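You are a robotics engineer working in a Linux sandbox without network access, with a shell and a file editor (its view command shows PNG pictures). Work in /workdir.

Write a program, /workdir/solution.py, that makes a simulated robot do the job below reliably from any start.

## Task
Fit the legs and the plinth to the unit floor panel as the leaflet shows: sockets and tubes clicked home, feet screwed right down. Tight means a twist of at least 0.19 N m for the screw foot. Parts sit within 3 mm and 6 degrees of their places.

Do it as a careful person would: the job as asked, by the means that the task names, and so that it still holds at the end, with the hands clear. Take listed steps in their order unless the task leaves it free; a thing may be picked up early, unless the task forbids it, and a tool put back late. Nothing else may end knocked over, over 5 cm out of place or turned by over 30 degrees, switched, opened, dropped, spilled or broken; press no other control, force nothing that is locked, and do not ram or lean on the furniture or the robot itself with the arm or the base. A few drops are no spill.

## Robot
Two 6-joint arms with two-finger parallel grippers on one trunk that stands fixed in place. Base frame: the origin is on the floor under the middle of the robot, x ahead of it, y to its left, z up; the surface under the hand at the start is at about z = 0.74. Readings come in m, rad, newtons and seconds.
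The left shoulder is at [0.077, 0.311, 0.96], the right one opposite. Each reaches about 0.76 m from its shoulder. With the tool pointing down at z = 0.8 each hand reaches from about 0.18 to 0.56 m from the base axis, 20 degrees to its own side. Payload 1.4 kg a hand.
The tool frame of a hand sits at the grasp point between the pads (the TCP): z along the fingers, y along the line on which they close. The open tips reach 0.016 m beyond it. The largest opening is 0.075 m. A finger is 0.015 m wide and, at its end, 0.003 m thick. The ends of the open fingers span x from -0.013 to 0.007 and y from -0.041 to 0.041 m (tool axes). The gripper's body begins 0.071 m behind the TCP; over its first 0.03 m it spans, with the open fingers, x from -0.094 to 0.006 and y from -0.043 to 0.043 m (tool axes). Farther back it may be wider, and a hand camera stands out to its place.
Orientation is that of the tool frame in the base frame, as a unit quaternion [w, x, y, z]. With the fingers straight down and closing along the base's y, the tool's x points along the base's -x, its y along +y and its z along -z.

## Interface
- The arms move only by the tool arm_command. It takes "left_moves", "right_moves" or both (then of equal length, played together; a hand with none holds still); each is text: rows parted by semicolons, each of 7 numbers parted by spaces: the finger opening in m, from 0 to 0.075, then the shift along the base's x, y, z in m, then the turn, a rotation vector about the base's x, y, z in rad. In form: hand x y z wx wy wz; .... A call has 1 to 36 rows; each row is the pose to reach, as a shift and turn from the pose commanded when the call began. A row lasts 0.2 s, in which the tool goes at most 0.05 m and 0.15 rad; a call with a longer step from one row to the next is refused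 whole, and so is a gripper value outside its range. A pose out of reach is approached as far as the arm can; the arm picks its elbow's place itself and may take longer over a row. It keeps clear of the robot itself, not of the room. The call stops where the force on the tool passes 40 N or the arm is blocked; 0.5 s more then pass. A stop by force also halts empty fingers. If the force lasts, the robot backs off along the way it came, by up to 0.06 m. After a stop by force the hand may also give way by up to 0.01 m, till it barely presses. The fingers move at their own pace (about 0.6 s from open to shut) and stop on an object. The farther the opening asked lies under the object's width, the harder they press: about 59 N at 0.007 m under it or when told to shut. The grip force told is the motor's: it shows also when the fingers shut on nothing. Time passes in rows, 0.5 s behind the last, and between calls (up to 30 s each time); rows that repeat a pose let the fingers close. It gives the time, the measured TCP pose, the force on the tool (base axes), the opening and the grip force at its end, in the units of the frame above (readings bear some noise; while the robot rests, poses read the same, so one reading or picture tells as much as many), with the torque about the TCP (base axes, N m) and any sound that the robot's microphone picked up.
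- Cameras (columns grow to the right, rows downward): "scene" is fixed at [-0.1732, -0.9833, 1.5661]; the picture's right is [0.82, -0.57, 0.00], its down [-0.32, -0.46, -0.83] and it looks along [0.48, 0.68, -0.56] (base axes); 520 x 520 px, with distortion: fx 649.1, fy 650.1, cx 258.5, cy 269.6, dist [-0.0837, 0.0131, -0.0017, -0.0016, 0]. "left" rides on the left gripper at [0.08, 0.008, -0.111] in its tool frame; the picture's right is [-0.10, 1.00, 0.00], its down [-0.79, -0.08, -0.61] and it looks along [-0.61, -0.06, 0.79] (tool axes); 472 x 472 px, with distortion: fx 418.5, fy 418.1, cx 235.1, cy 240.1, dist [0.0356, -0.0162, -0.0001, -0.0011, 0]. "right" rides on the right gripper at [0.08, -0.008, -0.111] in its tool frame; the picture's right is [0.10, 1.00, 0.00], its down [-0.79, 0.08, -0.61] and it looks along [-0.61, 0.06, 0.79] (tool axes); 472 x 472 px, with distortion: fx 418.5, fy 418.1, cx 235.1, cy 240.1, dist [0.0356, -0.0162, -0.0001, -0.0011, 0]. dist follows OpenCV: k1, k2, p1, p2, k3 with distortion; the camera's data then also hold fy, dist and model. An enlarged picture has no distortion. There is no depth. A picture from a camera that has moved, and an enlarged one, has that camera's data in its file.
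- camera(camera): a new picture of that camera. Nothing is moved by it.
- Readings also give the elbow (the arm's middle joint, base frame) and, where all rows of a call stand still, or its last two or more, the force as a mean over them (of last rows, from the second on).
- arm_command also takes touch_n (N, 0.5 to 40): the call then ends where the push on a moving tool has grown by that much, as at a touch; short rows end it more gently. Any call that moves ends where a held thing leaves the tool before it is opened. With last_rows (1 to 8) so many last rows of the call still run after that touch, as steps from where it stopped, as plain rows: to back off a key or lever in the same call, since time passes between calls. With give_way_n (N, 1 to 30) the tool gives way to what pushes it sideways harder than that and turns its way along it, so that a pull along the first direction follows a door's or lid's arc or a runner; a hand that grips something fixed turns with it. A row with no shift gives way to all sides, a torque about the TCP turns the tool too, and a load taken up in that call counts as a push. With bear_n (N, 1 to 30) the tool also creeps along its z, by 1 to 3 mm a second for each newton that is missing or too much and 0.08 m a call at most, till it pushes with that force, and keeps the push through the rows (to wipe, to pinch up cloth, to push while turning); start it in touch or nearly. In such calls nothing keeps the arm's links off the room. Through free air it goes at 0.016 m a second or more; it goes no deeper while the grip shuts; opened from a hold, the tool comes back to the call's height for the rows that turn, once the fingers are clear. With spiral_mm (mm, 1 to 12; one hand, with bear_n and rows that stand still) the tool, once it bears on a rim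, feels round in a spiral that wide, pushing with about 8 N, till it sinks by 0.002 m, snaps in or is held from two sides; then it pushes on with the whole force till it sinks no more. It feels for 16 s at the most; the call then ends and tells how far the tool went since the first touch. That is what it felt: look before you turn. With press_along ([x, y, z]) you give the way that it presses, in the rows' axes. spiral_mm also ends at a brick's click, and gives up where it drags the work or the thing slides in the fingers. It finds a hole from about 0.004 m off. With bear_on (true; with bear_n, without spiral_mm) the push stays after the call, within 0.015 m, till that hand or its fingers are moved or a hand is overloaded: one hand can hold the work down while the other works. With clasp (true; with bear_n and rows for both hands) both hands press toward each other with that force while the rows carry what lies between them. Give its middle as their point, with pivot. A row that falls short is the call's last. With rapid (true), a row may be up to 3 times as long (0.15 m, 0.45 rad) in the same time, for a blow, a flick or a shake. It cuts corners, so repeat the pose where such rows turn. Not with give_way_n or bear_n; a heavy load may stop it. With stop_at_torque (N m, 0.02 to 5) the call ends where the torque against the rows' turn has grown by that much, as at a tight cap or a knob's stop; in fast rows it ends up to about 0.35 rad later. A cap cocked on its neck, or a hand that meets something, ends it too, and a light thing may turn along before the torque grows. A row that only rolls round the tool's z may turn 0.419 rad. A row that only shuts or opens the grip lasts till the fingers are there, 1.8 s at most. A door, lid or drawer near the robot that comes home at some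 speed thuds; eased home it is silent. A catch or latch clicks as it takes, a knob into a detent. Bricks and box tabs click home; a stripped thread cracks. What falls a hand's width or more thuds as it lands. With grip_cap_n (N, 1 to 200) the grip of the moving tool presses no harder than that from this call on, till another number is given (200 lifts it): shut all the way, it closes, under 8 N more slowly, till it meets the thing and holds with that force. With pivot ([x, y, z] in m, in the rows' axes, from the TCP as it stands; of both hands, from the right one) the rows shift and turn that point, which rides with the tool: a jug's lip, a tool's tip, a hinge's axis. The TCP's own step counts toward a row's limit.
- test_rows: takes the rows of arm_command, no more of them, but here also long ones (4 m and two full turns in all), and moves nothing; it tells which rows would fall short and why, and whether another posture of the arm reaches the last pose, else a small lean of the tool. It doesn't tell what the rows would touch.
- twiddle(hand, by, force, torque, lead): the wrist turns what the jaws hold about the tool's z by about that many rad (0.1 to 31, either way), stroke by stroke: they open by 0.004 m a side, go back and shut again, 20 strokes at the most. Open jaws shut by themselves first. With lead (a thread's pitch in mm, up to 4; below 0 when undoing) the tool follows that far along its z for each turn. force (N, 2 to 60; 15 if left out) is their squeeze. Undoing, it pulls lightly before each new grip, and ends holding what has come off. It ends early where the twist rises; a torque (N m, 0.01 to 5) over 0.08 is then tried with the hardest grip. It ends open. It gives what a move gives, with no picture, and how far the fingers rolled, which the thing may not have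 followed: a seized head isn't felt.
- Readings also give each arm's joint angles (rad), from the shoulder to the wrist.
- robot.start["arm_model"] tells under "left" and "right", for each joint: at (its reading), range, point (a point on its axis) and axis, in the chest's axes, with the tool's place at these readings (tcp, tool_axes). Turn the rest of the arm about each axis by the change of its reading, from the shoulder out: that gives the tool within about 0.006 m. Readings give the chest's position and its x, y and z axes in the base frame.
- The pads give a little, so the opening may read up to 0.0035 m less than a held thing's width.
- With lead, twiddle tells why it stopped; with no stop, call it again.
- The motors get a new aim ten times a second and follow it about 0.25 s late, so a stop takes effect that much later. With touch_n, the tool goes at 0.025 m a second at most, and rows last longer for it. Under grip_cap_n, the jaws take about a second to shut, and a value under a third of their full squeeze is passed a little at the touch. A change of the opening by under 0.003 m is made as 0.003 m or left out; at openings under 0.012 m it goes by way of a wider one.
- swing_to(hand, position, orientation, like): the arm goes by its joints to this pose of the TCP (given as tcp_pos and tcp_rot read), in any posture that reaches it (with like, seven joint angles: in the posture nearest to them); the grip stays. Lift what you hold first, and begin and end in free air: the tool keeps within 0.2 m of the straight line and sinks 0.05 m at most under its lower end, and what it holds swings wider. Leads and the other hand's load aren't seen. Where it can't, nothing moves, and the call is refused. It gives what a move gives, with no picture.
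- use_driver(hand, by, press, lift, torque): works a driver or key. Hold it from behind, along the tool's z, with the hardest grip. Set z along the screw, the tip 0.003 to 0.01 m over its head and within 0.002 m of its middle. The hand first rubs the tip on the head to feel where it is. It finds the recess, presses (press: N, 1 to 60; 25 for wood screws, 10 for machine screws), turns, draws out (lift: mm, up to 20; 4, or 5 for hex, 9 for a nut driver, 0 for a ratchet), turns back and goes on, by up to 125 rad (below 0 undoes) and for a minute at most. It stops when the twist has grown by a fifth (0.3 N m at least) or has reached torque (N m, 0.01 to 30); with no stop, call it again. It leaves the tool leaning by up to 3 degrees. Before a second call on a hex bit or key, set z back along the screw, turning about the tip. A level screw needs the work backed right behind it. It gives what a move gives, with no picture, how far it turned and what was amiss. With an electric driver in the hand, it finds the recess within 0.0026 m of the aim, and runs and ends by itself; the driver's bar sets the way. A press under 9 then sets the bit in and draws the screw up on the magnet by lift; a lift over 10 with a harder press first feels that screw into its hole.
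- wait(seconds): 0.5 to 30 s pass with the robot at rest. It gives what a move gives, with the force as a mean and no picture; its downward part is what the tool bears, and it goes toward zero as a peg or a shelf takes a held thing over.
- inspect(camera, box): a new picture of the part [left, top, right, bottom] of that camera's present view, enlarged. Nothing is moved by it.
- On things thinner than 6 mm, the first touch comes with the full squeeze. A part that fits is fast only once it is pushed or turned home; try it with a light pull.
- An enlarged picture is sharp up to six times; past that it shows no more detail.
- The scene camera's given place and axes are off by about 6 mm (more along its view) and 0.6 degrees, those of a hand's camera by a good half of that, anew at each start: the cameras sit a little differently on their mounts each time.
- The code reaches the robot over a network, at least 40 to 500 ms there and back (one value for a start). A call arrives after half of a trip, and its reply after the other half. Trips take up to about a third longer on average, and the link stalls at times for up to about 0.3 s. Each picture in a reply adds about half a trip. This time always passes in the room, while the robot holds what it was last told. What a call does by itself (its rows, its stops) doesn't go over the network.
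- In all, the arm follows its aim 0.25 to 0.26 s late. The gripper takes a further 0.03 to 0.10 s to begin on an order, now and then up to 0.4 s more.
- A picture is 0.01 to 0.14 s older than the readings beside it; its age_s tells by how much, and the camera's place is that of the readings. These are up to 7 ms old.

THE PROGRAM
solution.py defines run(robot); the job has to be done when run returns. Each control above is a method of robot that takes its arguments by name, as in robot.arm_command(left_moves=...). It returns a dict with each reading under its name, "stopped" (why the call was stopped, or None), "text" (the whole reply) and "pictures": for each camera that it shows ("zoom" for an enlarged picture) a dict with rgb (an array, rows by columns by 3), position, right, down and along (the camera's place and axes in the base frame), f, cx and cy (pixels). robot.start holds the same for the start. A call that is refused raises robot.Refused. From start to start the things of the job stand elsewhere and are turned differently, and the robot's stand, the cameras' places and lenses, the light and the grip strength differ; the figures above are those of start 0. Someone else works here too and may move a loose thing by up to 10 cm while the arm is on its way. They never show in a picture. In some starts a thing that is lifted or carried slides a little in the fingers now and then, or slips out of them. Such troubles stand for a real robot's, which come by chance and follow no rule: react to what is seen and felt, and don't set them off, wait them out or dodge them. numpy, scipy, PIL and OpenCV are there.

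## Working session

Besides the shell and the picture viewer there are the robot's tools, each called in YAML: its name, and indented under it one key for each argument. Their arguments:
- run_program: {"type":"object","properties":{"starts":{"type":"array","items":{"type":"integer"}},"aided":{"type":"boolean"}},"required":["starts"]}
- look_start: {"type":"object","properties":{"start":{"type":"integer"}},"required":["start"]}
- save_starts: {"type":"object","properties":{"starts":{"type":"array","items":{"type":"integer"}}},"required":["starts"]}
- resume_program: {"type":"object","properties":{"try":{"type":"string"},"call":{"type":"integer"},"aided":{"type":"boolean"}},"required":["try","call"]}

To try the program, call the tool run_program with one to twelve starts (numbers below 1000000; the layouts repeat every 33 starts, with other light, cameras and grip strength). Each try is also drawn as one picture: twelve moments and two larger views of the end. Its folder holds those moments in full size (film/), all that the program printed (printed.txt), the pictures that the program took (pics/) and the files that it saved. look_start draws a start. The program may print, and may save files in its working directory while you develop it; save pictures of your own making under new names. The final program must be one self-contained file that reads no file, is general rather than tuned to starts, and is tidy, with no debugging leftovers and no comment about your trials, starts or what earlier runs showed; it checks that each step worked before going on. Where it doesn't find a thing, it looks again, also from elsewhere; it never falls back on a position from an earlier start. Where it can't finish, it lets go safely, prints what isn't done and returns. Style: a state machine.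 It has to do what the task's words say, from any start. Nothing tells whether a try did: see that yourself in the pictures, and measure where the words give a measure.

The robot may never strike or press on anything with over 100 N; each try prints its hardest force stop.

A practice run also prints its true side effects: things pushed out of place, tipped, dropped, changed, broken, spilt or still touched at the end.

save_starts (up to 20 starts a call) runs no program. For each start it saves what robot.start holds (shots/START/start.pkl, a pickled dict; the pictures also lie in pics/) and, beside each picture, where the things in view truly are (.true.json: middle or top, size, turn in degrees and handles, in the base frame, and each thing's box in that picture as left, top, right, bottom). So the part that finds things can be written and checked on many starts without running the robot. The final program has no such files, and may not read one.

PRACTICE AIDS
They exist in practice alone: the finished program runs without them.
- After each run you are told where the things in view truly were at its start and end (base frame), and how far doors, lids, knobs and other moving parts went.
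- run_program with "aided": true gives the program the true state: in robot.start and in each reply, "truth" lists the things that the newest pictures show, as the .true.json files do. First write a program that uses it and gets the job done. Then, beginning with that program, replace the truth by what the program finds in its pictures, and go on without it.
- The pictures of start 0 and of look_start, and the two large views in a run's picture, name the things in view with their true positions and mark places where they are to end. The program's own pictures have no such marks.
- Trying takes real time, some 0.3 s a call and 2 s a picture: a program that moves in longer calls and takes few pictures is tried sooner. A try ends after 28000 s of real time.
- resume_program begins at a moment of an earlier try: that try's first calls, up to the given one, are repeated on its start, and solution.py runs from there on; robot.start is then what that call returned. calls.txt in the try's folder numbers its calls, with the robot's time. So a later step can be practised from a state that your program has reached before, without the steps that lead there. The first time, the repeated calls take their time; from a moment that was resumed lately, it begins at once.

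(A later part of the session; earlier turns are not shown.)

run_program:
  starts: [64,97,130,163,196,229,48,81,114,180,217,36]
  aided: true

```text
start 64: the program ran to its end; ended at 414 s after 195 calls; force stops 0; side effects: leg plinth is still touched; picture: runs/061_start64/film.png
truly, at the start (base frame, m): unit floor panel middle [0.549, -0.106, 0.749], turned -90.0 degrees; plinth clip middle [0.389, 0.01, 0.748], turned 164.0 degrees; plinth clip middle [0.408, -0.586, 0.748], turned -81.0 degrees; short navy plinth middle [0.738, -0.044, 0.805], turned -84.0 degrees; leg socket middle [0.555, 0.328, 0.758], turned 135.0 degrees; leg tube middle [0.376, 0.139, 0.756], turned 84.0 degrees; screw foot middle [0.422, 0.331, 0.76], turned 54.0 degrees; leg socket middle [0.524, -0.313, 0.768], turned -97.0 degrees; leg tube middle [0.379, -0.302, 0.756], turned -14.0 degrees; screw foot middle [0.75, -0.411, 0.76], turned -62.0 degrees; leg socket middle [0.484, 0.101, 0.759], turned -59.0 degrees; leg tube middle [0.395, 0.199, 0.79], turned -76.0 degrees; screw foot middle [0.698, 0.209, 0.76], turned -162.0 degrees; leg socket middle [0.513, -0.4, 0.768], turned -97.0 degrees; leg tube middle [0.389, -0.436, 0.756], turned -82.0 degrees; screw foot middle [0.372, -0.198, 0.76], turned 154.0 degrees
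truly, at the end (base frame, m): unit floor panel middle [0.549, -0.106, 0.749], turned -90.0 degrees; plinth clip middle [0.389, 0.01, 0.748], turned 164.0 degrees; plinth clip middle [0.408, -0.586, 0.748], turned -81.0 degrees; short navy plinth middle [0.644, -0.105, 0.84], turned -90.0 degrees; leg socket middle [0.555, 0.328, 0.758], turned 135.0 degrees; leg tube middle [0.376, 0.139, 0.756], turned 84.0 degrees; screw foot middle [0.422, 0.331, 0.76], turned 54.0 degrees; leg socket middle [0.524, -0.313, 0.768], turned -97.0 degrees; leg tube middle [0.379, -0.302, 0.756], turned -14.0 degrees; screw foot middle [0.75, -0.411, 0.76], turned -62.0 degrees; screw foot middle [0.698, 0.209, 0.76], turned -162.0 degrees; leg socket middle [0.513, -0.4, 0.768], turned -97.0 degrees; leg tube middle [0.389, -0.436, 0.756], turned -82.0 degrees; screw foot middle [0.372, -0.198, 0.76], turned 154.0 degrees; plinth holder middle [0.712, -0.052, 0.754], turned -92.0 degrees; leg parts holder middle [0.584, 0.145, 0.751], turned -92.0 degrees

start 97: the program ran to its end; ended at 325 s after 157 calls; force stops 0; side effects: none; picture: runs/061_start97/film.png
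truly, at the start (base frame, m): unit floor panel middle [0.549, -0.106, 0.749], turned -90.0 degrees; plinth clip middle [0.389, 0.01, 0.748], turned 164.0 degrees; plinth clip middle [0.408, -0.586, 0.748], turned -81.0 degrees; short navy plinth middle [0.738, -0.044, 0.805], turned -84.0 degrees; leg socket middle [0.555, 0.328, 0.758], turned 135.0 degrees; leg tube middle [0.376, 0.139, 0.756], turned 84.0 degrees; screw foot middle [0.422, 0.331, 0.76], turned 54.0 degrees; leg socket middle [0.524, -0.313, 0.768], turned -97.0 degrees; leg tube middle [0.379, -0.302, 0.756], turned -14.0 degrees; screw foot middle [0.75, -0.411, 0.76], turned -62.0 degrees; leg socket middle [0.484, 0.101, 0.759], turned -59.0 degrees; leg tube middle [0.395, 0.199, 0.79], turned -76.0 degrees; screw foot middle [0.698, 0.209, 0.76], turned -162.0 degrees; leg socket middle [0.513, -0.4, 0.768], turned -97.0 degrees; leg tube middle [0.389, -0.436, 0.756], turned -82.0 degrees; screw foot middle [0.372, -0.198, 0.76], turned 154.0 degrees
truly, at the end (base frame, m): unit floor panel middle [0.549, -0.106, 0.749], turned -90.0 degrees; plinth clip middle [0.408, -0.586, 0.748], turned -81.0 degrees; short navy plinth middle [0.735, -0.063, 0.805], turned -64.0 degrees; leg tube middle [0.376, 0.139, 0.756], turned 84.0 degrees; screw foot middle [0.422, 0.331, 0.76], turned 54.0 degrees; leg socket middle [0.524, -0.313, 0.768], turned -97.0 degrees; leg tube middle [0.379, -0.302, 0.756], turned -14.0 degrees; screw foot middle [0.75, -0.411, 0.76], turned -62.0 degrees; leg tube middle [0.395, 0.199, 0.79], turned -76.0 degrees; screw foot middle [0.698, 0.209, 0.76], turned -162.0 degrees; leg socket middle [0.513, -0.4, 0.768], turned -97.0 degrees; leg tube middle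 [0.389, -0.436, 0.756], turned -82.0 degrees; screw foot middle [0.372, -0.198, 0.76], turned 154.0 degrees; leg parts holder middle [0.584, 0.145, 0.751], turned -92.0 degrees; plinth holder middle [0.741, -0.045, 0.754], turned -65.0 degrees; leg parts holder middle [0.562, -0.362, 0.751], turned -97.0 degrees
take_plinth: a part slipped out of the right hand

start 130: the program ran to its end; ended at 379 s after 167 calls; force stops 0; side effects: none; picture: runs/061_start130/film.png
truly, at the start (base frame, m): unit floor panel middle [0.549, -0.106, 0.749], turned -90.0 degrees; plinth clip middle [0.389, 0.01, 0.748], turned 164.0 degrees; plinth clip middle [0.408, -0.586, 0.748], turned -81.0 degrees; short navy plinth middle [0.738, -0.044, 0.805], turned -84.0 degrees; leg socket middle [0.555, 0.328, 0.758], turned 135.0 degrees; leg tube middle [0.376, 0.139, 0.756], turned 84.0 degrees; leg socket middle [0.524, -0.313, 0.768], turned -97.0 degrees; leg tube middle [0.379, -0.302, 0.756], turned -14.0 degrees; screw foot middle [0.75, -0.411, 0.76], turned -62.0 degrees; leg socket middle [0.484, 0.101, 0.759], turned -59.0 degrees; leg tube middle [0.395, 0.199, 0.79], turned -76.0 degrees; screw foot middle [0.698, 0.209, 0.76], turned -162.0 degrees; leg socket middle [0.513, -0.4, 0.768], turned -97.0 degrees; leg tube middle [0.389, -0.436, 0.756], turned -82.0 degrees; screw foot middle [0.372, -0.198, 0.76], turned 154.0 degrees; leg parts holder middle [0.584, 0.145, 0.751], turned -92.0 degrees
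truly, at the end (base frame, m): unit floor panel middle [0.54, -0.105, 0.749], turned -87.0 degrees; plinth clip middle [0.389, 0.01, 0.748], turned 164.0 degrees; plinth clip middle [0.408, -0.586, 0.748], turned -81.0 degrees; short navy plinth middle [0.771, -0.084, 0.805], turned -62.0 degrees; leg socket middle [0.555, 0.328, 0.758], turned 135.0 degrees; leg tube middle [0.376, 0.139, 0.756], turned 84.0 degrees; screw foot middle [0.422, 0.331, 0.76], turned 54.0 degrees; leg socket middle [0.523, -0.313, 0.768], turned -96.0 degrees; leg tube middle [0.379, -0.302, 0.756], turned -14.0 degrees; screw foot middle [0.75, -0.411, 0.76], turned -62.0 degrees; leg socket middle [0.484, 0.101, 0.759], turned -59.0 degrees; leg tube middle [0.395, 0.199, 0.79], turned -76.0 degrees; screw foot middle [0.698, 0.209, 0.76], turned -162.0 degrees; leg socket middle [0.513, -0.401, 0.768], turned -96.0 degrees; leg tube middle [0.389, -0.436, 0.756], turned -82.0 degrees; screw foot middle [0.372, -0.198, 0.76], turned 154.0 degrees
take_plinth: a part slipped out of the right hand

start 163: the program ran to its end; ended at 580 s after 256 calls; force stops 0; side effects: leg plinth is still touched; picture: runs/061_start163/film.png
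truly, at the start (base frame, m): unit floor panel middle [0.549, -0.106, 0.749], turned -90.0 degrees; plinth clip middle [0.389, 0.01, 0.748], turned 164.0 degrees; plinth clip middle [0.408, -0.586, 0.748], turned -81.0 degrees; short navy plinth middle [0.738, -0.044, 0.805], turned -84.0 degrees; leg socket middle [0.555, 0.328, 0.758], turned 135.0 degrees; leg tube middle [0.376, 0.139, 0.756], turned 84.0 degrees; screw foot middle [0.422, 0.331, 0.76], turned 54.0 degrees; leg socket middle [0.524, -0.313, 0.768], turned -97.0 degrees; leg tube middle [0.379, -0.302, 0.756], turned -14.0 degrees; screw foot middle [0.75, -0.411, 0.76], turned -62.0 degrees; leg socket middle [0.484, 0.101, 0.759], turned -59.0 degrees; leg tube middle [0.395, 0.199, 0.79], turned -76.0 degrees; screw foot middle [0.698, 0.209, 0.76], turned -162.0 degrees; leg socket middle [0.513, -0.4, 0.768], turned -97.0 degrees; leg tube middle [0.389, -0.436, 0.756], turned -82.0 degrees; screw foot middle [0.372, -0.198, 0.76], turned 154.0 degrees
truly, at the end (base frame, m): unit floor panel middle [0.549, -0.106, 0.749], turned -90.0 degrees; plinth clip middle [0.389, 0.01, 0.748], turned 164.0 degrees; plinth clip middle [0.408, -0.586, 0.748], turned -81.0 degrees; short navy plinth middle [0.645, -0.11, 0.843], turned -90.0 degrees; leg socket middle [0.555, 0.328, 0.758], turned 135.0 degrees; leg tube middle [0.376, 0.139, 0.756], turned 84.0 degrees; screw foot middle [0.422, 0.331, 0.76], turned 54.0 degrees; leg socket middle [0.524, -0.313, 0.768], turned -97.0 degrees; leg tube middle [0.379, -0.302, 0.756], turned -14.0 degrees; screw foot middle [0.75, -0.411, 0.76], turned -62.0 degrees; leg socket middle [0.484, 0.101, 0.759], turned -59.0 degrees; leg tube middle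 [0.395, 0.199, 0.79], turned -76.0 degrees; screw foot middle [0.698, 0.209, 0.76], turned -162.0 degrees; leg socket middle [0.513, -0.4, 0.768], turned -97.0 degrees; leg tube middle [0.389, -0.436, 0.756], turned -82.0 degrees; screw foot middle [0.372, -0.198, 0.76], turned 154.0 degrees

start 196: the program ran to its end; ended at 355 s after 187 calls; force stops 0; side effects: leg plinth is still touched; picture: runs/061_start196/film.png
truly, at the start (base frame, m): unit floor panel middle [0.549, -0.106, 0.749], turned -90.0 degrees; plinth clip middle [0.389, 0.01, 0.748], turned 164.0 degrees; plinth clip middle [0.408, -0.586, 0.748], turned -81.0 degrees; short navy plinth middle [0.738, -0.044, 0.805], turned -84.0 degrees; leg socket middle [0.555, 0.328, 0.758], turned 135.0 degrees; leg tube middle [0.376, 0.139, 0.756], turned 84.0 degrees; screw foot middle [0.422, 0.331, 0.76], turned 54.0 degrees; leg socket middle [0.524, -0.313, 0.768], turned -97.0 degrees; leg tube middle [0.379, -0.302, 0.756], turned -14.0 degrees; screw foot middle [0.75, -0.411, 0.76], turned -62.0 degrees; leg socket middle [0.484, 0.101, 0.759], turned -59.0 degrees; leg tube middle [0.395, 0.199, 0.79], turned -76.0 degrees; screw foot middle [0.698, 0.209, 0.76], turned -162.0 degrees; leg socket middle [0.513, -0.4, 0.768], turned -97.0 degrees; leg tube middle [0.389, -0.436, 0.756], turned -82.0 degrees; screw foot middle [0.372, -0.198, 0.76], turned 154.0 degrees
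truly, at the end (base frame, m): unit floor panel middle [0.549, -0.106, 0.749], turned -90.0 degrees; plinth clip middle [0.389, 0.01, 0.748], turned 164.0 degrees; plinth clip middle [0.408, -0.586, 0.748], turned -81.0 degrees; short navy plinth middle [0.649, -0.107, 0.841], turned -90.0 degrees; leg socket middle [0.555, 0.328, 0.758], turned 135.0 degrees; leg tube middle [0.376, 0.139, 0.756], turned 84.0 degrees; screw foot middle [0.422, 0.331, 0.76], turned 54.0 degrees; leg socket middle [0.524, -0.313, 0.768], turned -97.0 degrees; leg tube middle [0.379, -0.302, 0.756], turned -14.0 degrees; screw foot middle [0.75, -0.411, 0.76], turned -62.0 degrees; leg socket middle [0.484, 0.101, 0.759], turned -59.0 degrees; leg tube middle [0.395, 0.199, 0.79], turned -76.0 degrees; screw foot middle [0.698, 0.209, 0.76], turned -162.0 degrees; leg socket middle [0.513, -0.4, 0.768], turned -97.0 degrees; leg tube middle [0.389, -0.436, 0.756], turned -82.0 degrees; plinth holder middle [0.714, -0.048, 0.754], turned -84.0 degrees

start 229: the program ran to its end; ended at 488 s after 227 calls; force stops 0; side effects: leg plinth is still touched; picture: runs/061_start229/film.png
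truly, at the start (base frame, m): unit floor panel middle [0.549, -0.106, 0.749], turned -90.0 degrees; plinth clip middle [0.389, 0.01, 0.748], turned 164.0 degrees; plinth clip middle [0.408, -0.586, 0.748], turned -81.0 degrees; short navy plinth middle [0.738, -0.044, 0.805], turned -84.0 degrees; leg socket middle [0.555, 0.328, 0.758], turned 135.0 degrees; leg tube middle [0.376, 0.139, 0.756], turned 84.0 degrees; screw foot middle [0.422, 0.331, 0.76], turned 54.0 degrees; leg socket middle [0.524, -0.313, 0.768], turned -97.0 degrees; leg tube middle [0.379, -0.302, 0.756], turned -14.0 degrees; screw foot middle [0.75, -0.411, 0.76], turned -62.0 degrees; leg socket middle [0.484, 0.101, 0.759], turned -59.0 degrees; leg tube middle [0.395, 0.199, 0.79], turned -76.0 degrees; screw foot middle [0.698, 0.209, 0.76], turned -162.0 degrees; leg socket middle [0.513, -0.4, 0.768], turned -97.0 degrees; leg tube middle [0.389, -0.436, 0.756], turned -82.0 degrees; screw foot middle [0.372, -0.198, 0.76], turned 154.0 degrees
truly, at the end (base frame, m): unit floor panel middle [0.549, -0.106, 0.749], turned -90.0 degrees; plinth clip middle [0.389, 0.01, 0.748], turned 164.0 degrees; plinth clip middle [0.408, -0.586, 0.748], turned -81.0 degrees; short navy plinth middle [0.646, -0.107, 0.835], turned -90.0 degrees; leg socket middle [0.555, 0.328, 0.758], turned 135.0 degrees; leg tube middle [0.376, 0.139, 0.756], turned 84.0 degrees; screw foot middle [0.422, 0.331, 0.76], turned 54.0 degrees; leg socket middle [0.524, -0.313, 0.768], turned -97.0 degrees; leg tube middle [0.379, -0.302, 0.756], turned -14.0 degrees; screw foot middle [0.75, -0.411, 0.76], turned -62.0 degrees; leg socket middle [0.484, 0.101, 0.759], turned -59.0 degrees; leg tube middle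 [0.395, 0.199, 0.79], turned -76.0 degrees; screw foot middle [0.698, 0.209, 0.76], turned -162.0 degrees; leg socket middle [0.513, -0.4, 0.768], turned -97.0 degrees; leg tube middle [0.389, -0.436, 0.756], turned -82.0 degrees; screw foot middle [0.372, -0.198, 0.76], turned 154.0 degrees

start 48: the program ran to its end; ended at 369 s after 158 calls; force stops 0; side effects: none; picture: runs/061_start48/film.png
truly, at the start (base frame, m): unit floor panel middle [0.495, -0.1, 0.749], turned -90.0 degrees; plinth clip middle [0.39, 0.401, 0.748], turned 53.0 degrees; plinth clip middle [0.47, -0.524, 0.748], turned 94.0 degrees; short navy plinth middle [0.758, -0.09, 0.8], turned -86.0 degrees; leg tube middle [0.352, 0.111, 0.756], turned 38.0 degrees; screw foot middle [0.605, 0.321, 0.76], turned -165.0 degrees; leg socket middle [0.48, -0.321, 0.768], turned -90.0 degrees; leg tube middle [0.323, -0.166, 0.756], turned 83.0 degrees; screw foot middle [0.386, -0.442, 0.76], turned -84.0 degrees; leg socket middle [0.427, 0.11, 0.759], turned 4.0 degrees; leg tube middle [0.41, 0.251, 0.756], turned 71.0 degrees; screw foot middle [0.675, 0.151, 0.76], turned 148.0 degrees; leg socket middle [0.48, -0.409, 0.768], turned -90.0 degrees; leg tube middle [0.34, -0.333, 0.756], turned 120.0 degrees; screw foot middle [0.681, -0.418, 0.76], turned 61.0 degrees; leg parts holder middle [0.524, -0.365, 0.751], turned -90.0 degrees
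truly, at the end (base frame, m): unit floor panel middle [0.495, -0.1, 0.749], turned -90.0 degrees; plinth clip middle [0.39, 0.401, 0.748], turned 53.0 degrees; plinth clip middle [0.47, -0.524, 0.748], turned 94.0 degrees; short navy plinth middle [0.771, -0.054, 0.755], turned -90.0 degrees; leg socket middle [0.502, 0.291, 0.758], turned 89.0 degrees; leg tube middle [0.352, 0.111, 0.756], turned 38.0 degrees; screw foot middle [0.605, 0.321, 0.76], turned -165.0 degrees; leg socket middle [0.48, -0.321, 0.768], turned -90.0 degrees; screw foot middle [0.386, -0.442, 0.76], turned -84.0 degrees; leg socket middle [0.427, 0.11, 0.759], turned 4.0 degrees; leg tube middle [0.41, 0.251, 0.756], turned 71.0 degrees; screw foot middle [0.675, 0.151, 0.76], turned 148.0 degrees; leg socket middle [0.48, -0.409, 0.768], turned -90.0 degrees; leg tube middle [0.34, -0.333, 0.756], turned 120.0 degrees; screw foot middle [0.681, -0.418, 0.76], turned 61.0 degrees; plinth holder middle [0.673, -0.1, 0.754], turned -90.0 degrees
in dev_run
    try: body(SPY)
         ~~~~^^^^^
  File "solution.py", line 2919, in body
    look_at_plinth(rig, rig.loose(PLINTH)[0]); job.state = 'take_plinth'
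    ~~~~~~~~~~~~~~^^^^^^^^^^^^^^^^^^^^^^^^^^^
  File "solution.py", line 2131, in look_at_plinth
    relocate(rig, rig.peer(points, (0.3, 0.42), axis_of(plinth.pose, "y")), plinth)
    ~~~~~~~~^^^^^^^^^^^^^^^^^^^^^^^^^^^^^^^^^^^^^^^^^^^^^^^^^^^^^^^^^^^^^^^^^^^^^^^
  File "solution.py", line 1551, in relocate
    raise Setback(f"the {part.kind.name} is not where it was", part.middle)
<run_path>.Setback: the plinth is not where it was

start 81: the program ran to its end; ended at 485 s after 224 calls; force stops 0; side effects: leg plinth is still touched; picture: runs/061_start81/film.png
truly, at the start (base frame, m): unit floor panel middle [0.495, -0.1, 0.749], turned -90.0 degrees; plinth clip middle [0.39, 0.401, 0.748], turned 53.0 degrees; plinth clip middle [0.47, -0.524, 0.748], turned 94.0 degrees; short navy plinth middle [0.758, -0.09, 0.8], turned -86.0 degrees; leg socket middle [0.502, 0.291, 0.758], turned 89.0 degrees; leg tube middle [0.352, 0.111, 0.756], turned 38.0 degrees; screw foot middle [0.605, 0.321, 0.76], turned -165.0 degrees; leg socket middle [0.48, -0.321, 0.768], turned -90.0 degrees; leg tube middle [0.323, -0.166, 0.756], turned 83.0 degrees; screw foot middle [0.386, -0.442, 0.76], turned -84.0 degrees; leg socket middle [0.427, 0.11, 0.759], turned 4.0 degrees; leg tube middle [0.41, 0.251, 0.756], turned 71.0 degrees; screw foot middle [0.675, 0.151, 0.76], turned 148.0 degrees; leg socket middle [0.48, -0.409, 0.768], turned -90.0 degrees; leg tube middle [0.34, -0.333, 0.756], turned 120.0 degrees; screw foot middle [0.681, -0.418, 0.76], turned 61.0 degrees
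truly, at the end (base frame, m): unit floor panel middle [0.495, -0.1, 0.749], turned -90.0 degrees; plinth clip middle [0.39, 0.401, 0.748], turned 53.0 degrees; plinth clip middle [0.47, -0.524, 0.748], turned 94.0 degrees; short navy plinth middle [0.589, -0.102, 0.84], turned -90.0 degrees; leg socket middle [0.502, 0.291, 0.758], turned 89.0 degrees; leg tube middle [0.352, 0.111, 0.756], turned 38.0 degrees; screw foot middle [0.605, 0.321, 0.76], turned -165.0 degrees; leg socket middle [0.48, -0.321, 0.768], turned -90.0 degrees; leg tube middle [0.323, -0.166, 0.756], turned 83.0 degrees; screw foot middle [0.386, -0.442, 0.76], turned -84.0 degrees; leg socket middle [0.427, 0.11, 0.759], turned 4.0 degrees; leg tube middle [0.41, 0.251, 0.756], turned 71.0 degrees; leg socket middle [0.48, -0.409, 0.768], turned -90.0 degrees; leg tube middle [0.34, -0.333, 0.756], turned 120.0 degrees; screw foot middle [0.681, -0.418, 0.76], turned 61.0 degrees; leg parts holder middle [0.524, -0.365, 0.751], turned -90.0 degrees

start 114: the program ran to its end; ended at 570 s after 261 calls; force stops 0; side effects: leg plinth is still touched; picture: runs/061_start114/film.png
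truly, at the start (base frame, m): unit floor panel middle [0.495, -0.1, 0.749], turned -90.0 degrees; plinth clip middle [0.39, 0.401, 0.748], turned 53.0 degrees; plinth clip middle [0.47, -0.524, 0.748], turned 94.0 degrees; short navy plinth middle [0.758, -0.09, 0.8], turned -86.0 degrees; leg socket middle [0.502, 0.291, 0.758], turned 89.0 degrees; leg tube middle [0.352, 0.111, 0.756], turned 38.0 degrees; screw foot middle [0.605, 0.321, 0.76], turned -165.0 degrees; leg socket middle [0.48, -0.321, 0.768], turned -90.0 degrees; leg tube middle [0.323, -0.166, 0.756], turned 83.0 degrees; screw foot middle [0.386, -0.442, 0.76], turned -84.0 degrees; leg tube middle [0.41, 0.251, 0.756], turned 71.0 degrees; screw foot middle [0.675, 0.151, 0.76], turned 148.0 degrees; leg socket middle [0.48, -0.409, 0.768], turned -90.0 degrees; leg tube middle [0.34, -0.333, 0.756], turned 120.0 degrees; screw foot middle [0.681, -0.418, 0.76], turned 61.0 degrees; leg parts holder middle [0.524, -0.365, 0.751], turned -90.0 degrees
truly, at the end (base frame, m): unit floor panel middle [0.495, -0.1, 0.749], turned -90.0 degrees; plinth clip middle [0.39, 0.401, 0.748], turned 53.0 degrees; plinth clip middle [0.47, -0.524, 0.748], turned 94.0 degrees; short navy plinth middle [0.586, -0.102, 0.839], turned -90.0 degrees; leg socket middle [0.502, 0.291, 0.758], turned 89.0 degrees; leg tube middle [0.352, 0.111, 0.756], turned 38.0 degrees; screw foot middle [0.605, 0.321, 0.76], turned -165.0 degrees; leg socket middle [0.48, -0.321, 0.768], turned -90.0 degrees; leg tube middle [0.323, -0.166, 0.756], turned 83.0 degrees; screw foot middle [0.386, -0.442, 0.76], turned -84.0 degrees; leg socket middle [0.427, 0.11, 0.759], turned 4.0 degrees; leg tube middle [0.41, 0.251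, 0.756], turned 71.0 degrees; leg socket middle [0.48, -0.409, 0.768], turned -90.0 degrees; leg tube middle [0.34, -0.333, 0.756], turned 120.0 degrees; screw foot middle [0.681, -0.418, 0.76], turned 61.0 degrees; leg parts holder middle [0.524, -0.365, 0.751], turned -90.0 degrees

start 180: the program ran to its end; ended at 440 s after 192 calls; force stops 0; side effects: none; picture: runs/061_start180/film.png
truly, at the start (base frame, m): unit floor panel middle [0.495, -0.1, 0.749], turned -90.0 degrees; plinth clip middle [0.39, 0.401, 0.748], turned 53.0 degrees; plinth clip middle [0.47, -0.524, 0.748], turned 94.0 degrees; short navy plinth middle [0.758, -0.09, 0.8], turned -86.0 degrees; leg socket middle [0.502, 0.291, 0.758], turned 89.0 degrees; leg tube middle [0.352, 0.111, 0.756], turned 38.0 degrees; screw foot middle [0.605, 0.321, 0.76], turned -165.0 degrees; leg socket middle [0.48, -0.321, 0.768], turned -90.0 degrees; leg tube middle [0.323, -0.166, 0.756], turned 83.0 degrees; screw foot middle [0.386, -0.442, 0.76], turned -84.0 degrees; leg socket middle [0.427, 0.11, 0.759], turned 4.0 degrees; leg tube middle [0.41, 0.251, 0.756], turned 71.0 degrees; screw foot middle [0.675, 0.151, 0.76], turned 148.0 degrees; leg socket middle [0.48, -0.409, 0.768], turned -90.0 degrees; leg tube middle [0.34, -0.333, 0.756], turned 120.0 degrees; screw foot middle [0.681, -0.418, 0.76], turned 61.0 degrees
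truly, at the end (base frame, m): unit floor panel middle [0.495, -0.1, 0.749], turned -90.0 degrees; plinth clip middle [0.47, -0.524, 0.748], turned 94.0 degrees; short navy plinth middle [0.644, -0.105, 0.768], turned -71.0 degrees; leg socket middle [0.502, 0.291, 0.758], turned 89.0 degrees; leg tube middle [0.352, 0.111, 0.756], turned 38.0 degrees; screw foot middle [0.605, 0.321, 0.76], turned -165.0 degrees; leg socket middle [0.481, -0.321, 0.768], turned -90.0 degrees; leg tube middle [0.323, -0.166, 0.756], turned 83.0 degrees; screw foot middle [0.386, -0.442, 0.76], turned -84.0 degrees; leg socket middle [0.427, 0.11, 0.759], turned 4.0 degrees; leg tube middle [0.41, 0.251, 0.756], turned 71.0 degrees; screw foot middle [0.675, 0.151, 0.76], turned 148.0 degrees; leg socket middle [0.48, -0.409, 0.768], turned -90.0 degrees; leg tube middle [0.34, -0.333, 0.756], turned 120.0 degrees; screw foot middle [0.681, -0.418, 0.76], turned 61.0 degrees; leg parts holder middle [0.525, 0.165, 0.751], turned -90.0 degrees
take_plinth: a part slipped out of the left hand

start 217: the program ran to its end; ended at 267 s after 154 calls; force stops 0; side effects: leg plinth is still touched; picture: runs/061_start217/film.png
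truly, at the start (base frame, m): unit floor panel middle [0.545, -0.05, 0.749], turned -90.0 degrees; plinth clip middle [0.558, 0.403, 0.748], turned 74.0 degrees; plinth clip middle [0.415, -0.537, 0.748], turned -121.0 degrees; short navy plinth middle [0.711, -0.035, 0.805], turned -85.0 degrees; leg socket middle [0.54, 0.312, 0.759], turned -170.0 degrees; screw foot middle [0.748, 0.226, 0.76], turned 138.0 degrees; leg socket middle [0.54, -0.254, 0.768], turned -91.0 degrees; leg tube middle [0.386, -0.212, 0.756], turned 93.0 degrees; screw foot middle [0.792, -0.301, 0.76], turned -13.0 degrees; leg socket middle [0.531, 0.171, 0.768], turned -90.0 degrees; leg tube middle [0.397, 0.243, 0.756], turned 71.0 degrees; screw foot middle [0.38, -0.034, 0.76], turned -74.0 degrees; leg socket middle [0.54, -0.504, 0.758], turned 61.0 degrees; leg tube middle [0.411, -0.371, 0.756], turned 69.0 degrees; screw foot middle [0.454, -0.255, 0.76], turned 80.0 degrees; leg parts holder middle [0.583, -0.298, 0.751], turned -91.0 degrees
truly, at the end (base frame, m): unit floor panel middle [0.545, -0.05, 0.749], turned -90.0 degrees; plinth clip middle [0.558, 0.403, 0.748], turned 74.0 degrees; plinth clip middle [0.415, -0.537, 0.748], turned -121.0 degrees; short navy plinth middle [0.638, -0.051, 0.837], turned -90.0 degrees; leg socket middle [0.54, 0.312, 0.759], turned -170.0 degrees; leg tube middle [0.443, 0.139, 0.79], turned 169.0 degrees; screw foot middle [0.748, 0.226, 0.76], turned 138.0 degrees; leg socket middle [0.54, -0.254, 0.768], turned -91.0 degrees; leg tube middle [0.386, -0.212, 0.756], turned 93.0 degrees; screw foot middle [0.792, -0.301, 0.76], turned -13.0 degrees; leg socket middle [0.531, 0.171, 0.768], turned -90.0 degrees; leg tube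 middle [0.397, 0.243, 0.756], turned 71.0 degrees; screw foot middle [0.38, -0.034, 0.76], turned -74.0 degrees; leg socket middle [0.54, -0.504, 0.758], turned 61.0 degrees; leg tube middle [0.411, -0.371, 0.756], turned 69.0 degrees; screw foot middle [0.454, -0.255, 0.76], turned 80.0 degrees

start 36: the program ran to its end; ended at 433 s after 191 calls; force stops 0; side effects: leg plinth is still touched; picture: runs/061_start36/film.png
truly, at the start (base frame, m): unit floor panel middle [0.424, -0.099, 0.749], turned -93.0 degrees; plinth clip middle [0.325, 0.371, 0.748], turned -79.0 degrees; plinth clip middle [0.357, -0.484, 0.748], turned 1.0 degrees; short navy plinth middle [0.652, -0.041, 0.805], turned -69.0 degrees; leg socket middle [0.431, 0.209, 0.768], turned -90.0 degrees; leg tube middle [0.319, 0.116, 0.756], turned 125.0 degrees; screw foot middle [0.55, 0.286, 0.76], turned -179.0 degrees; leg socket middle [0.431, -0.321, 0.768], turned -90.0 degrees; leg tube middle [0.308, -0.317, 0.756], turned 141.0 degrees; screw foot middle [0.615, -0.498, 0.76], turned 36.0 degrees; leg socket middle [0.431, 0.121, 0.768], turned -90.0 degrees; leg tube middle [0.318, 0.227, 0.756], turned 140.0 degrees; screw foot middle [0.413, 0.325, 0.76], turned 82.0 degrees; leg tube middle [0.324, -0.371, 0.756], turned 147.0 degrees; screw foot middle [0.673, -0.356, 0.76], turned -62.0 degrees; leg parts holder middle [0.475, 0.165, 0.751], turned -90.0 degrees
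truly, at the end (base frame, m): unit floor panel middle [0.424, -0.099, 0.749], turned -93.0 degrees; plinth clip middle [0.325, 0.371, 0.748], turned -79.0 degrees; plinth clip middle [0.357, -0.484, 0.748], turned 1.0 degrees; short navy plinth middle [0.522, -0.099, 0.842], turned -92.0 degrees; leg socket middle [0.431, 0.209, 0.768], turned -90.0 degrees; leg tube middle [0.319, 0.116, 0.756], turned 125.0 degrees; screw foot middle [0.55, 0.286, 0.76], turned -179.0 degrees; leg socket middle [0.431, -0.321, 0.768], turned -90.0 degrees; leg tube middle [0.308, -0.317, 0.756], turned 141.0 degrees; screw foot middle [0.615, -0.498, 0.76], turned 36.0 degrees; leg socket middle [0.431, 0.121, 0.768], turned -90.0 degrees; leg tube middle [0.318, 0.227, 0.756], turned 140.0 degrees; screw foot middle [0.413, 0.325, 0.76], turned 82.0 degrees; leg socket middle [0.454, -0.488, 0.758], turned 88.0 degrees; leg tube middle [0.324, -0.371, 0.756], turned 147.0 degrees; screw foot middle [0.673, -0.356, 0.76], turned -62.0 degrees
```

```bash
cd /workdir; for r in 061_start97 061_start130 061_start48 061_start180; do echo == $r; n=$(grep -n "CARRY" runs/$r/trace.txt | head -1 | cut -d: -f1); tail -n +$n runs/$r/trace.txt | grep -v "  leg \|slid?\|clip\|find_panel\|File\|\^\^" | head -26 | sed 's/array//g; s/  */ /g' | cut -c1-150; done
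```

```text
== 061_start97
[118 210s] CARRY right x0.14 h0.100 t72 m50>30 blind0.3 | left x-0.14 h0.086 t68 m40>40 blind0.3 cost 12.2 z0.75 rest
[121 250s] board right [ 1. -2. -1. -12. 17. 5.] 73 0.7400
[123 255s] board left [-4. -1. 0. -3. 18. 4.] 142 0.6500
[130 267s] shut [(0.044, 0.0426, ([ 7., -1., 28., 0., -50., -6.])), (0.0334, 0.0344, ([ 0., -0., -1., 5., 11., 5.]))]
[131 269s] clasped [(0.0436, ([ 7., 1., 26., 2., -45., -3.])), (0.0337, ([-0., -1., -2., 5., 11., 3.]))]
[133 273s] carried [0.0376, 0.0319] [ -1. -8. -1. -53. -5. 24.]
[134 273s] board left [ 2. -0. -0. 2. -15. 50.] 140 0.5600
[135 273s] board right [10. 1. 8. 13. 9. 11.] 70 0.6400
[136 278s] carried [0.033, 0.031] [ 8. -15. 15. -108. -42. 68.]
[137 278s] board left [ 0. -2. -1. -41. -42. 39.] 154 0.6200
[138 278s] board right [ 5. -1. 2. -13. -10. -1.] 71 0.6700
[139 282s] ! arm_command stopped in row 7 (right hand): the held thing left the tool; the commanded pose is now the measured one | stopped in row 7 (r
[139 282s] carried [0.0297, 0.0286] [ 13. -9. 32. -119. -76. 88.]
[140 282s] board left [12. 1. -6. 9. -4. 5.] 37 0.1500
[141 282s] board right [ 2. 1. 6. -3. -5. 0.] 12 0.0700
[147 297s] SETBACK take_plinth a part slipped out of the right hand 
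[157 325s] RESULT survey
[157 325s] cpu 62.9915
== 061_start130
[118 241s] CARRY right x0.14 h0.100 t72 m50>35 blind0.3 | left x-0.14 h0.086 t68 m35>35 blind0.2 cost 10.7 z0.75 rest
[121 281s] board right [ 3. -2. -3. -8. 18. -3.] 70 0.8100
[123 287s] board left [-5. -0. -1. 0. 20. -0.] 141 0.6700
[126 295s] shut [(0.0437, 0.0426, ([-0., -2., -2., -3., 7., -8.])), (0.0316, 0.0312, ([-1., -2., -1., -1., 10., -4.]))]
[127 296s] clasped [(0.0437, ([ 0., 0., -0., 0., 6., -4.])), (0.0316, ([-1., -2., -2., -0., 11., -3.]))]
[129 300s] carried [0.0359, 0.03] [ 1. -6. -2. -37. -4. 31.]
[130 300s] board left [-7. 1. 1. -5. 21. 16.] 177 0.7100
[131 300s] board right [ 2. -1. 1. -12. 31. 12.] 118 0.7000
[132 303s] ! arm_command stopped in row 4 (right hand): the held thing left the tool; the commanded pose is now the measured one | stopped in row 4 (r
[132 303s] carried [0.0335, 0.0296] [ 7. -10. 7. -90. 1. 79.]
[133 303s] board left [-4. 2. -6. 36. 21. 15.] 169 0.6700
[134 303s] board right [ 0. 3. -8. 24. 36. 31.] 105 0.7000
[135 308s] ! arm_command stopped in row 5 (right hand): the held thing left the tool; the commanded pose is now the measured one | stopped in row 5 (r
[135 308s] carried [0.0324, 0.0285] [ 18. -15. 7. -112. 1. 140.]
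[136 308s] board left [ 0. 3. -3. 20. -20. 15.] 146 0.5900
[137 308s] board right [ 2. 9. -3. 41. 15. 31.] 98 0.6700
[138 312s] ! arm_command stopped in row 6 (left hand): the held thing left the tool; the commanded pose is now the measured one | stopped in row 6 (le
[139 316s] SETBACK take_plinth a part slipped out of the right hand 
[141 320s] settle [ -3.7 -4.9 17.5 -54.7 -33.3 33.9] [0.0, 0.016]
[142 323s] settle [ -0.3 -1.7 7.4 -21.3 -17.8 11. ] [0.0, 0.016]
[143 324s] settle [-6.1 4.1 -3.3 40.7 15.1 -2.4] [0.0, 0.016]
[145 327s] settle [ 5.7 -4.8 12.7 -44.4 -29.4 19. ] [0.0, 0.016]
[146 329s] settle [ -0.4 2.6 1.2 43.3 -13.8 9.5] [0.0, 0.016]
[147 331s] settle [-3. 7.4 -2.7 89.9 5.9 -3.3] [0.0, 0.016]
[167 378s] RESULT survey
[167 378s] cpu 65.6482
== 061_start48
[119 242s] CARRY right x0.13 h0.111 t76 m55>55 blind0.7 | left x-0.13 h0.113 t72 m55>55 blind0.7 cost 16.7 z0.74 rest
[122 281s] board right [-1. 2. -2. 5. 4. 0.] 42 0.7500
[124 287s] board left [ 2. 0. -2. 13. 6. -14.] 51 0.8900
[133 305s] shut [(0.0498, 0.0483, ([-0., -1., 0., 1., 1., -1.])), (0.0493, 0.0483, ([ 8., -1., 32., -24., -68., 11.]))]
[134 307s] clasped [(0.047, ([-7., 20., 1., 16., 2., 67.])), (0.0493, ([-12., -48., 32., -52., -58., -89.]))]
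[136 313s] carried [0.0386, 0.0406] [ -2. 15. 25. 114. -49. 8.]
[137 313s] board left [0. 0. 0. 0. 0. 0.] 0 0.0000
[138 313s] board right [-2. 1. -3. 3. 0. 2.] 16 0.1500
[139 319s] carried [0.0386, 0.0406] [ -1. 11. 29. 82. -62. 22.]
[140 319s] board left [ 0. 1. 0. -1. 0. -0.] 1 0.0300
[141 319s] board right [ -0. -1. 4. -10. -1. -5.] 22 0.1600
[142 325s] carried [0.0386, 0.0406] [ 1. 17. 28. 120. -57. 1.]
[143 325s] board left [ 0. 0. 0. -0. 0. 0.] 1 0.0500
[144 325s] board right [-5. -2. 5. -1. -1. 4.] 26 0.1900
[158 368s] relocate plinth [ -3. 1. -0. 4. 5. -67.] 34 0.2200
[158 368s] Traceback (most recent call last):
 try: body(SPY)
 look_at_plinth(rig, rig.loose(PLINTH)[0]); job.state = 'take_plinth'
 relocate(rig, rig.peer(points, (0.3, 0.42), axis_of(plinth.pose, "y")), plinth)
 raise Setback(f"the {part.kind.name} is not where it was", part.middle)
<run_path>.Setback: the plinth is not where it was

[158 368s] cpu 68.5664
== 061_start180
[119 224s] CARRY right x0.14 h0.109 t84 m50>50 blind0.7 | left x-0.13 h0.111 t76 m55>55 blind0.7 cost 16.1 z0.74 rest
[122 264s] board right [ 1. 3. -2. 4. 6. -0.] 45 0.8200
[124 270s] board left [ 3. 1. -3. 10. 5. 4.] 39 0.7500
[128 279s] shut [(0.0432, 0.0426, ([ 0., -1., 2., 3., -7., -8.])), (0.0496, 0.0483, ([-0., -1., -1., -3., 4., 2.]))]
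[129 280s] clasped [(0.0436, ([-1., 2., 2., 4., -6., -5.])), (0.0498, ([-1., -2., -1., -5., 4., -3.]))]
[131 284s] carried [0.043, 0.0476] [-3. 1. -3. 15. 9. 2.]
[132 284s] board left [-2. -4. -1. -4. 31. -2.] 71 0.6000
[133 284s] board right [ -0. 0. 4. -11. 21. -3.] 140 0.9100
[134 287s] carried [0.043, 0.0476] [-1. -1. 1. 12. 1. 1.]
[135 287s] board left [-1. -2. -2. -5. 10. -1.] 77 0.6400
[136 287s] board right [ 0. 2. 1. -11. 1. 0.] 132 0.8500
[137 290s] carried [0.043, 0.0476] [-2. -1. 0. 5. 4. 0.]
[138 290s] board left [-0. -1. -1. 8. 1. 1.] 80 0.6700
[139 290s] board right [ 1. 2. 3. 2. -6. 2.] 136 0.8800
[153 324s] relocate plinth [ -1. 3. -1. 18. -21. 5.] 174 0.7500
[153 324s] CARRY right x0.14 h0.086 t68 m50>25 blind0.2 | left x-0.15 h0.086 t68 m25>25 blind0.3 cost 9.3 z0.81 final
[156 362s] board right [ -1. -2. -1. -28. 33. 10.] 112 0.8100
[158 368s] board left [ -0. -6. -2. -13. 24. -5.] 134 0.7000
[165 381s] shut [(0.044, 0.0426, ([-1., -2., -4., -5., 10., -3.])), (0.0256, 0.026, ([-0., -0., -1., 1., 6., 1.]))]
[166 382s] clasped [(0.0442, ([-1., 1., -3., -2., 10., 2.])), (0.0254, ([-1., -2., -1., -1., 7., -2.]))]
[168 384s] TRUE short navy plinth [-0.9 6.7 1.6] yaw 8 tilt 1 panel [0.495, -0.1] -90.0000
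[169 389s] ! arm_command stopped in row 16 (right hand): the held thing left the tool; the commanded pose is now the measured one | stopped in row 16 
[170 391s] ! arm_command stopped in row 6 (left hand): the held thing left the tool; the commanded pose is now the measured one | stopped in row 6 (le
[170 391s] SETBACK take_plinth a part slipped out of the left hand 
[172 398s] settle [ -1. 1.3 19.8 12.2 -49.9 17.2] [0.0312, 0.0]
[173 399s] settle [-0.1 3. 5.2 12.3 -5.9 -0.7] [0.0312, 0.0]
```

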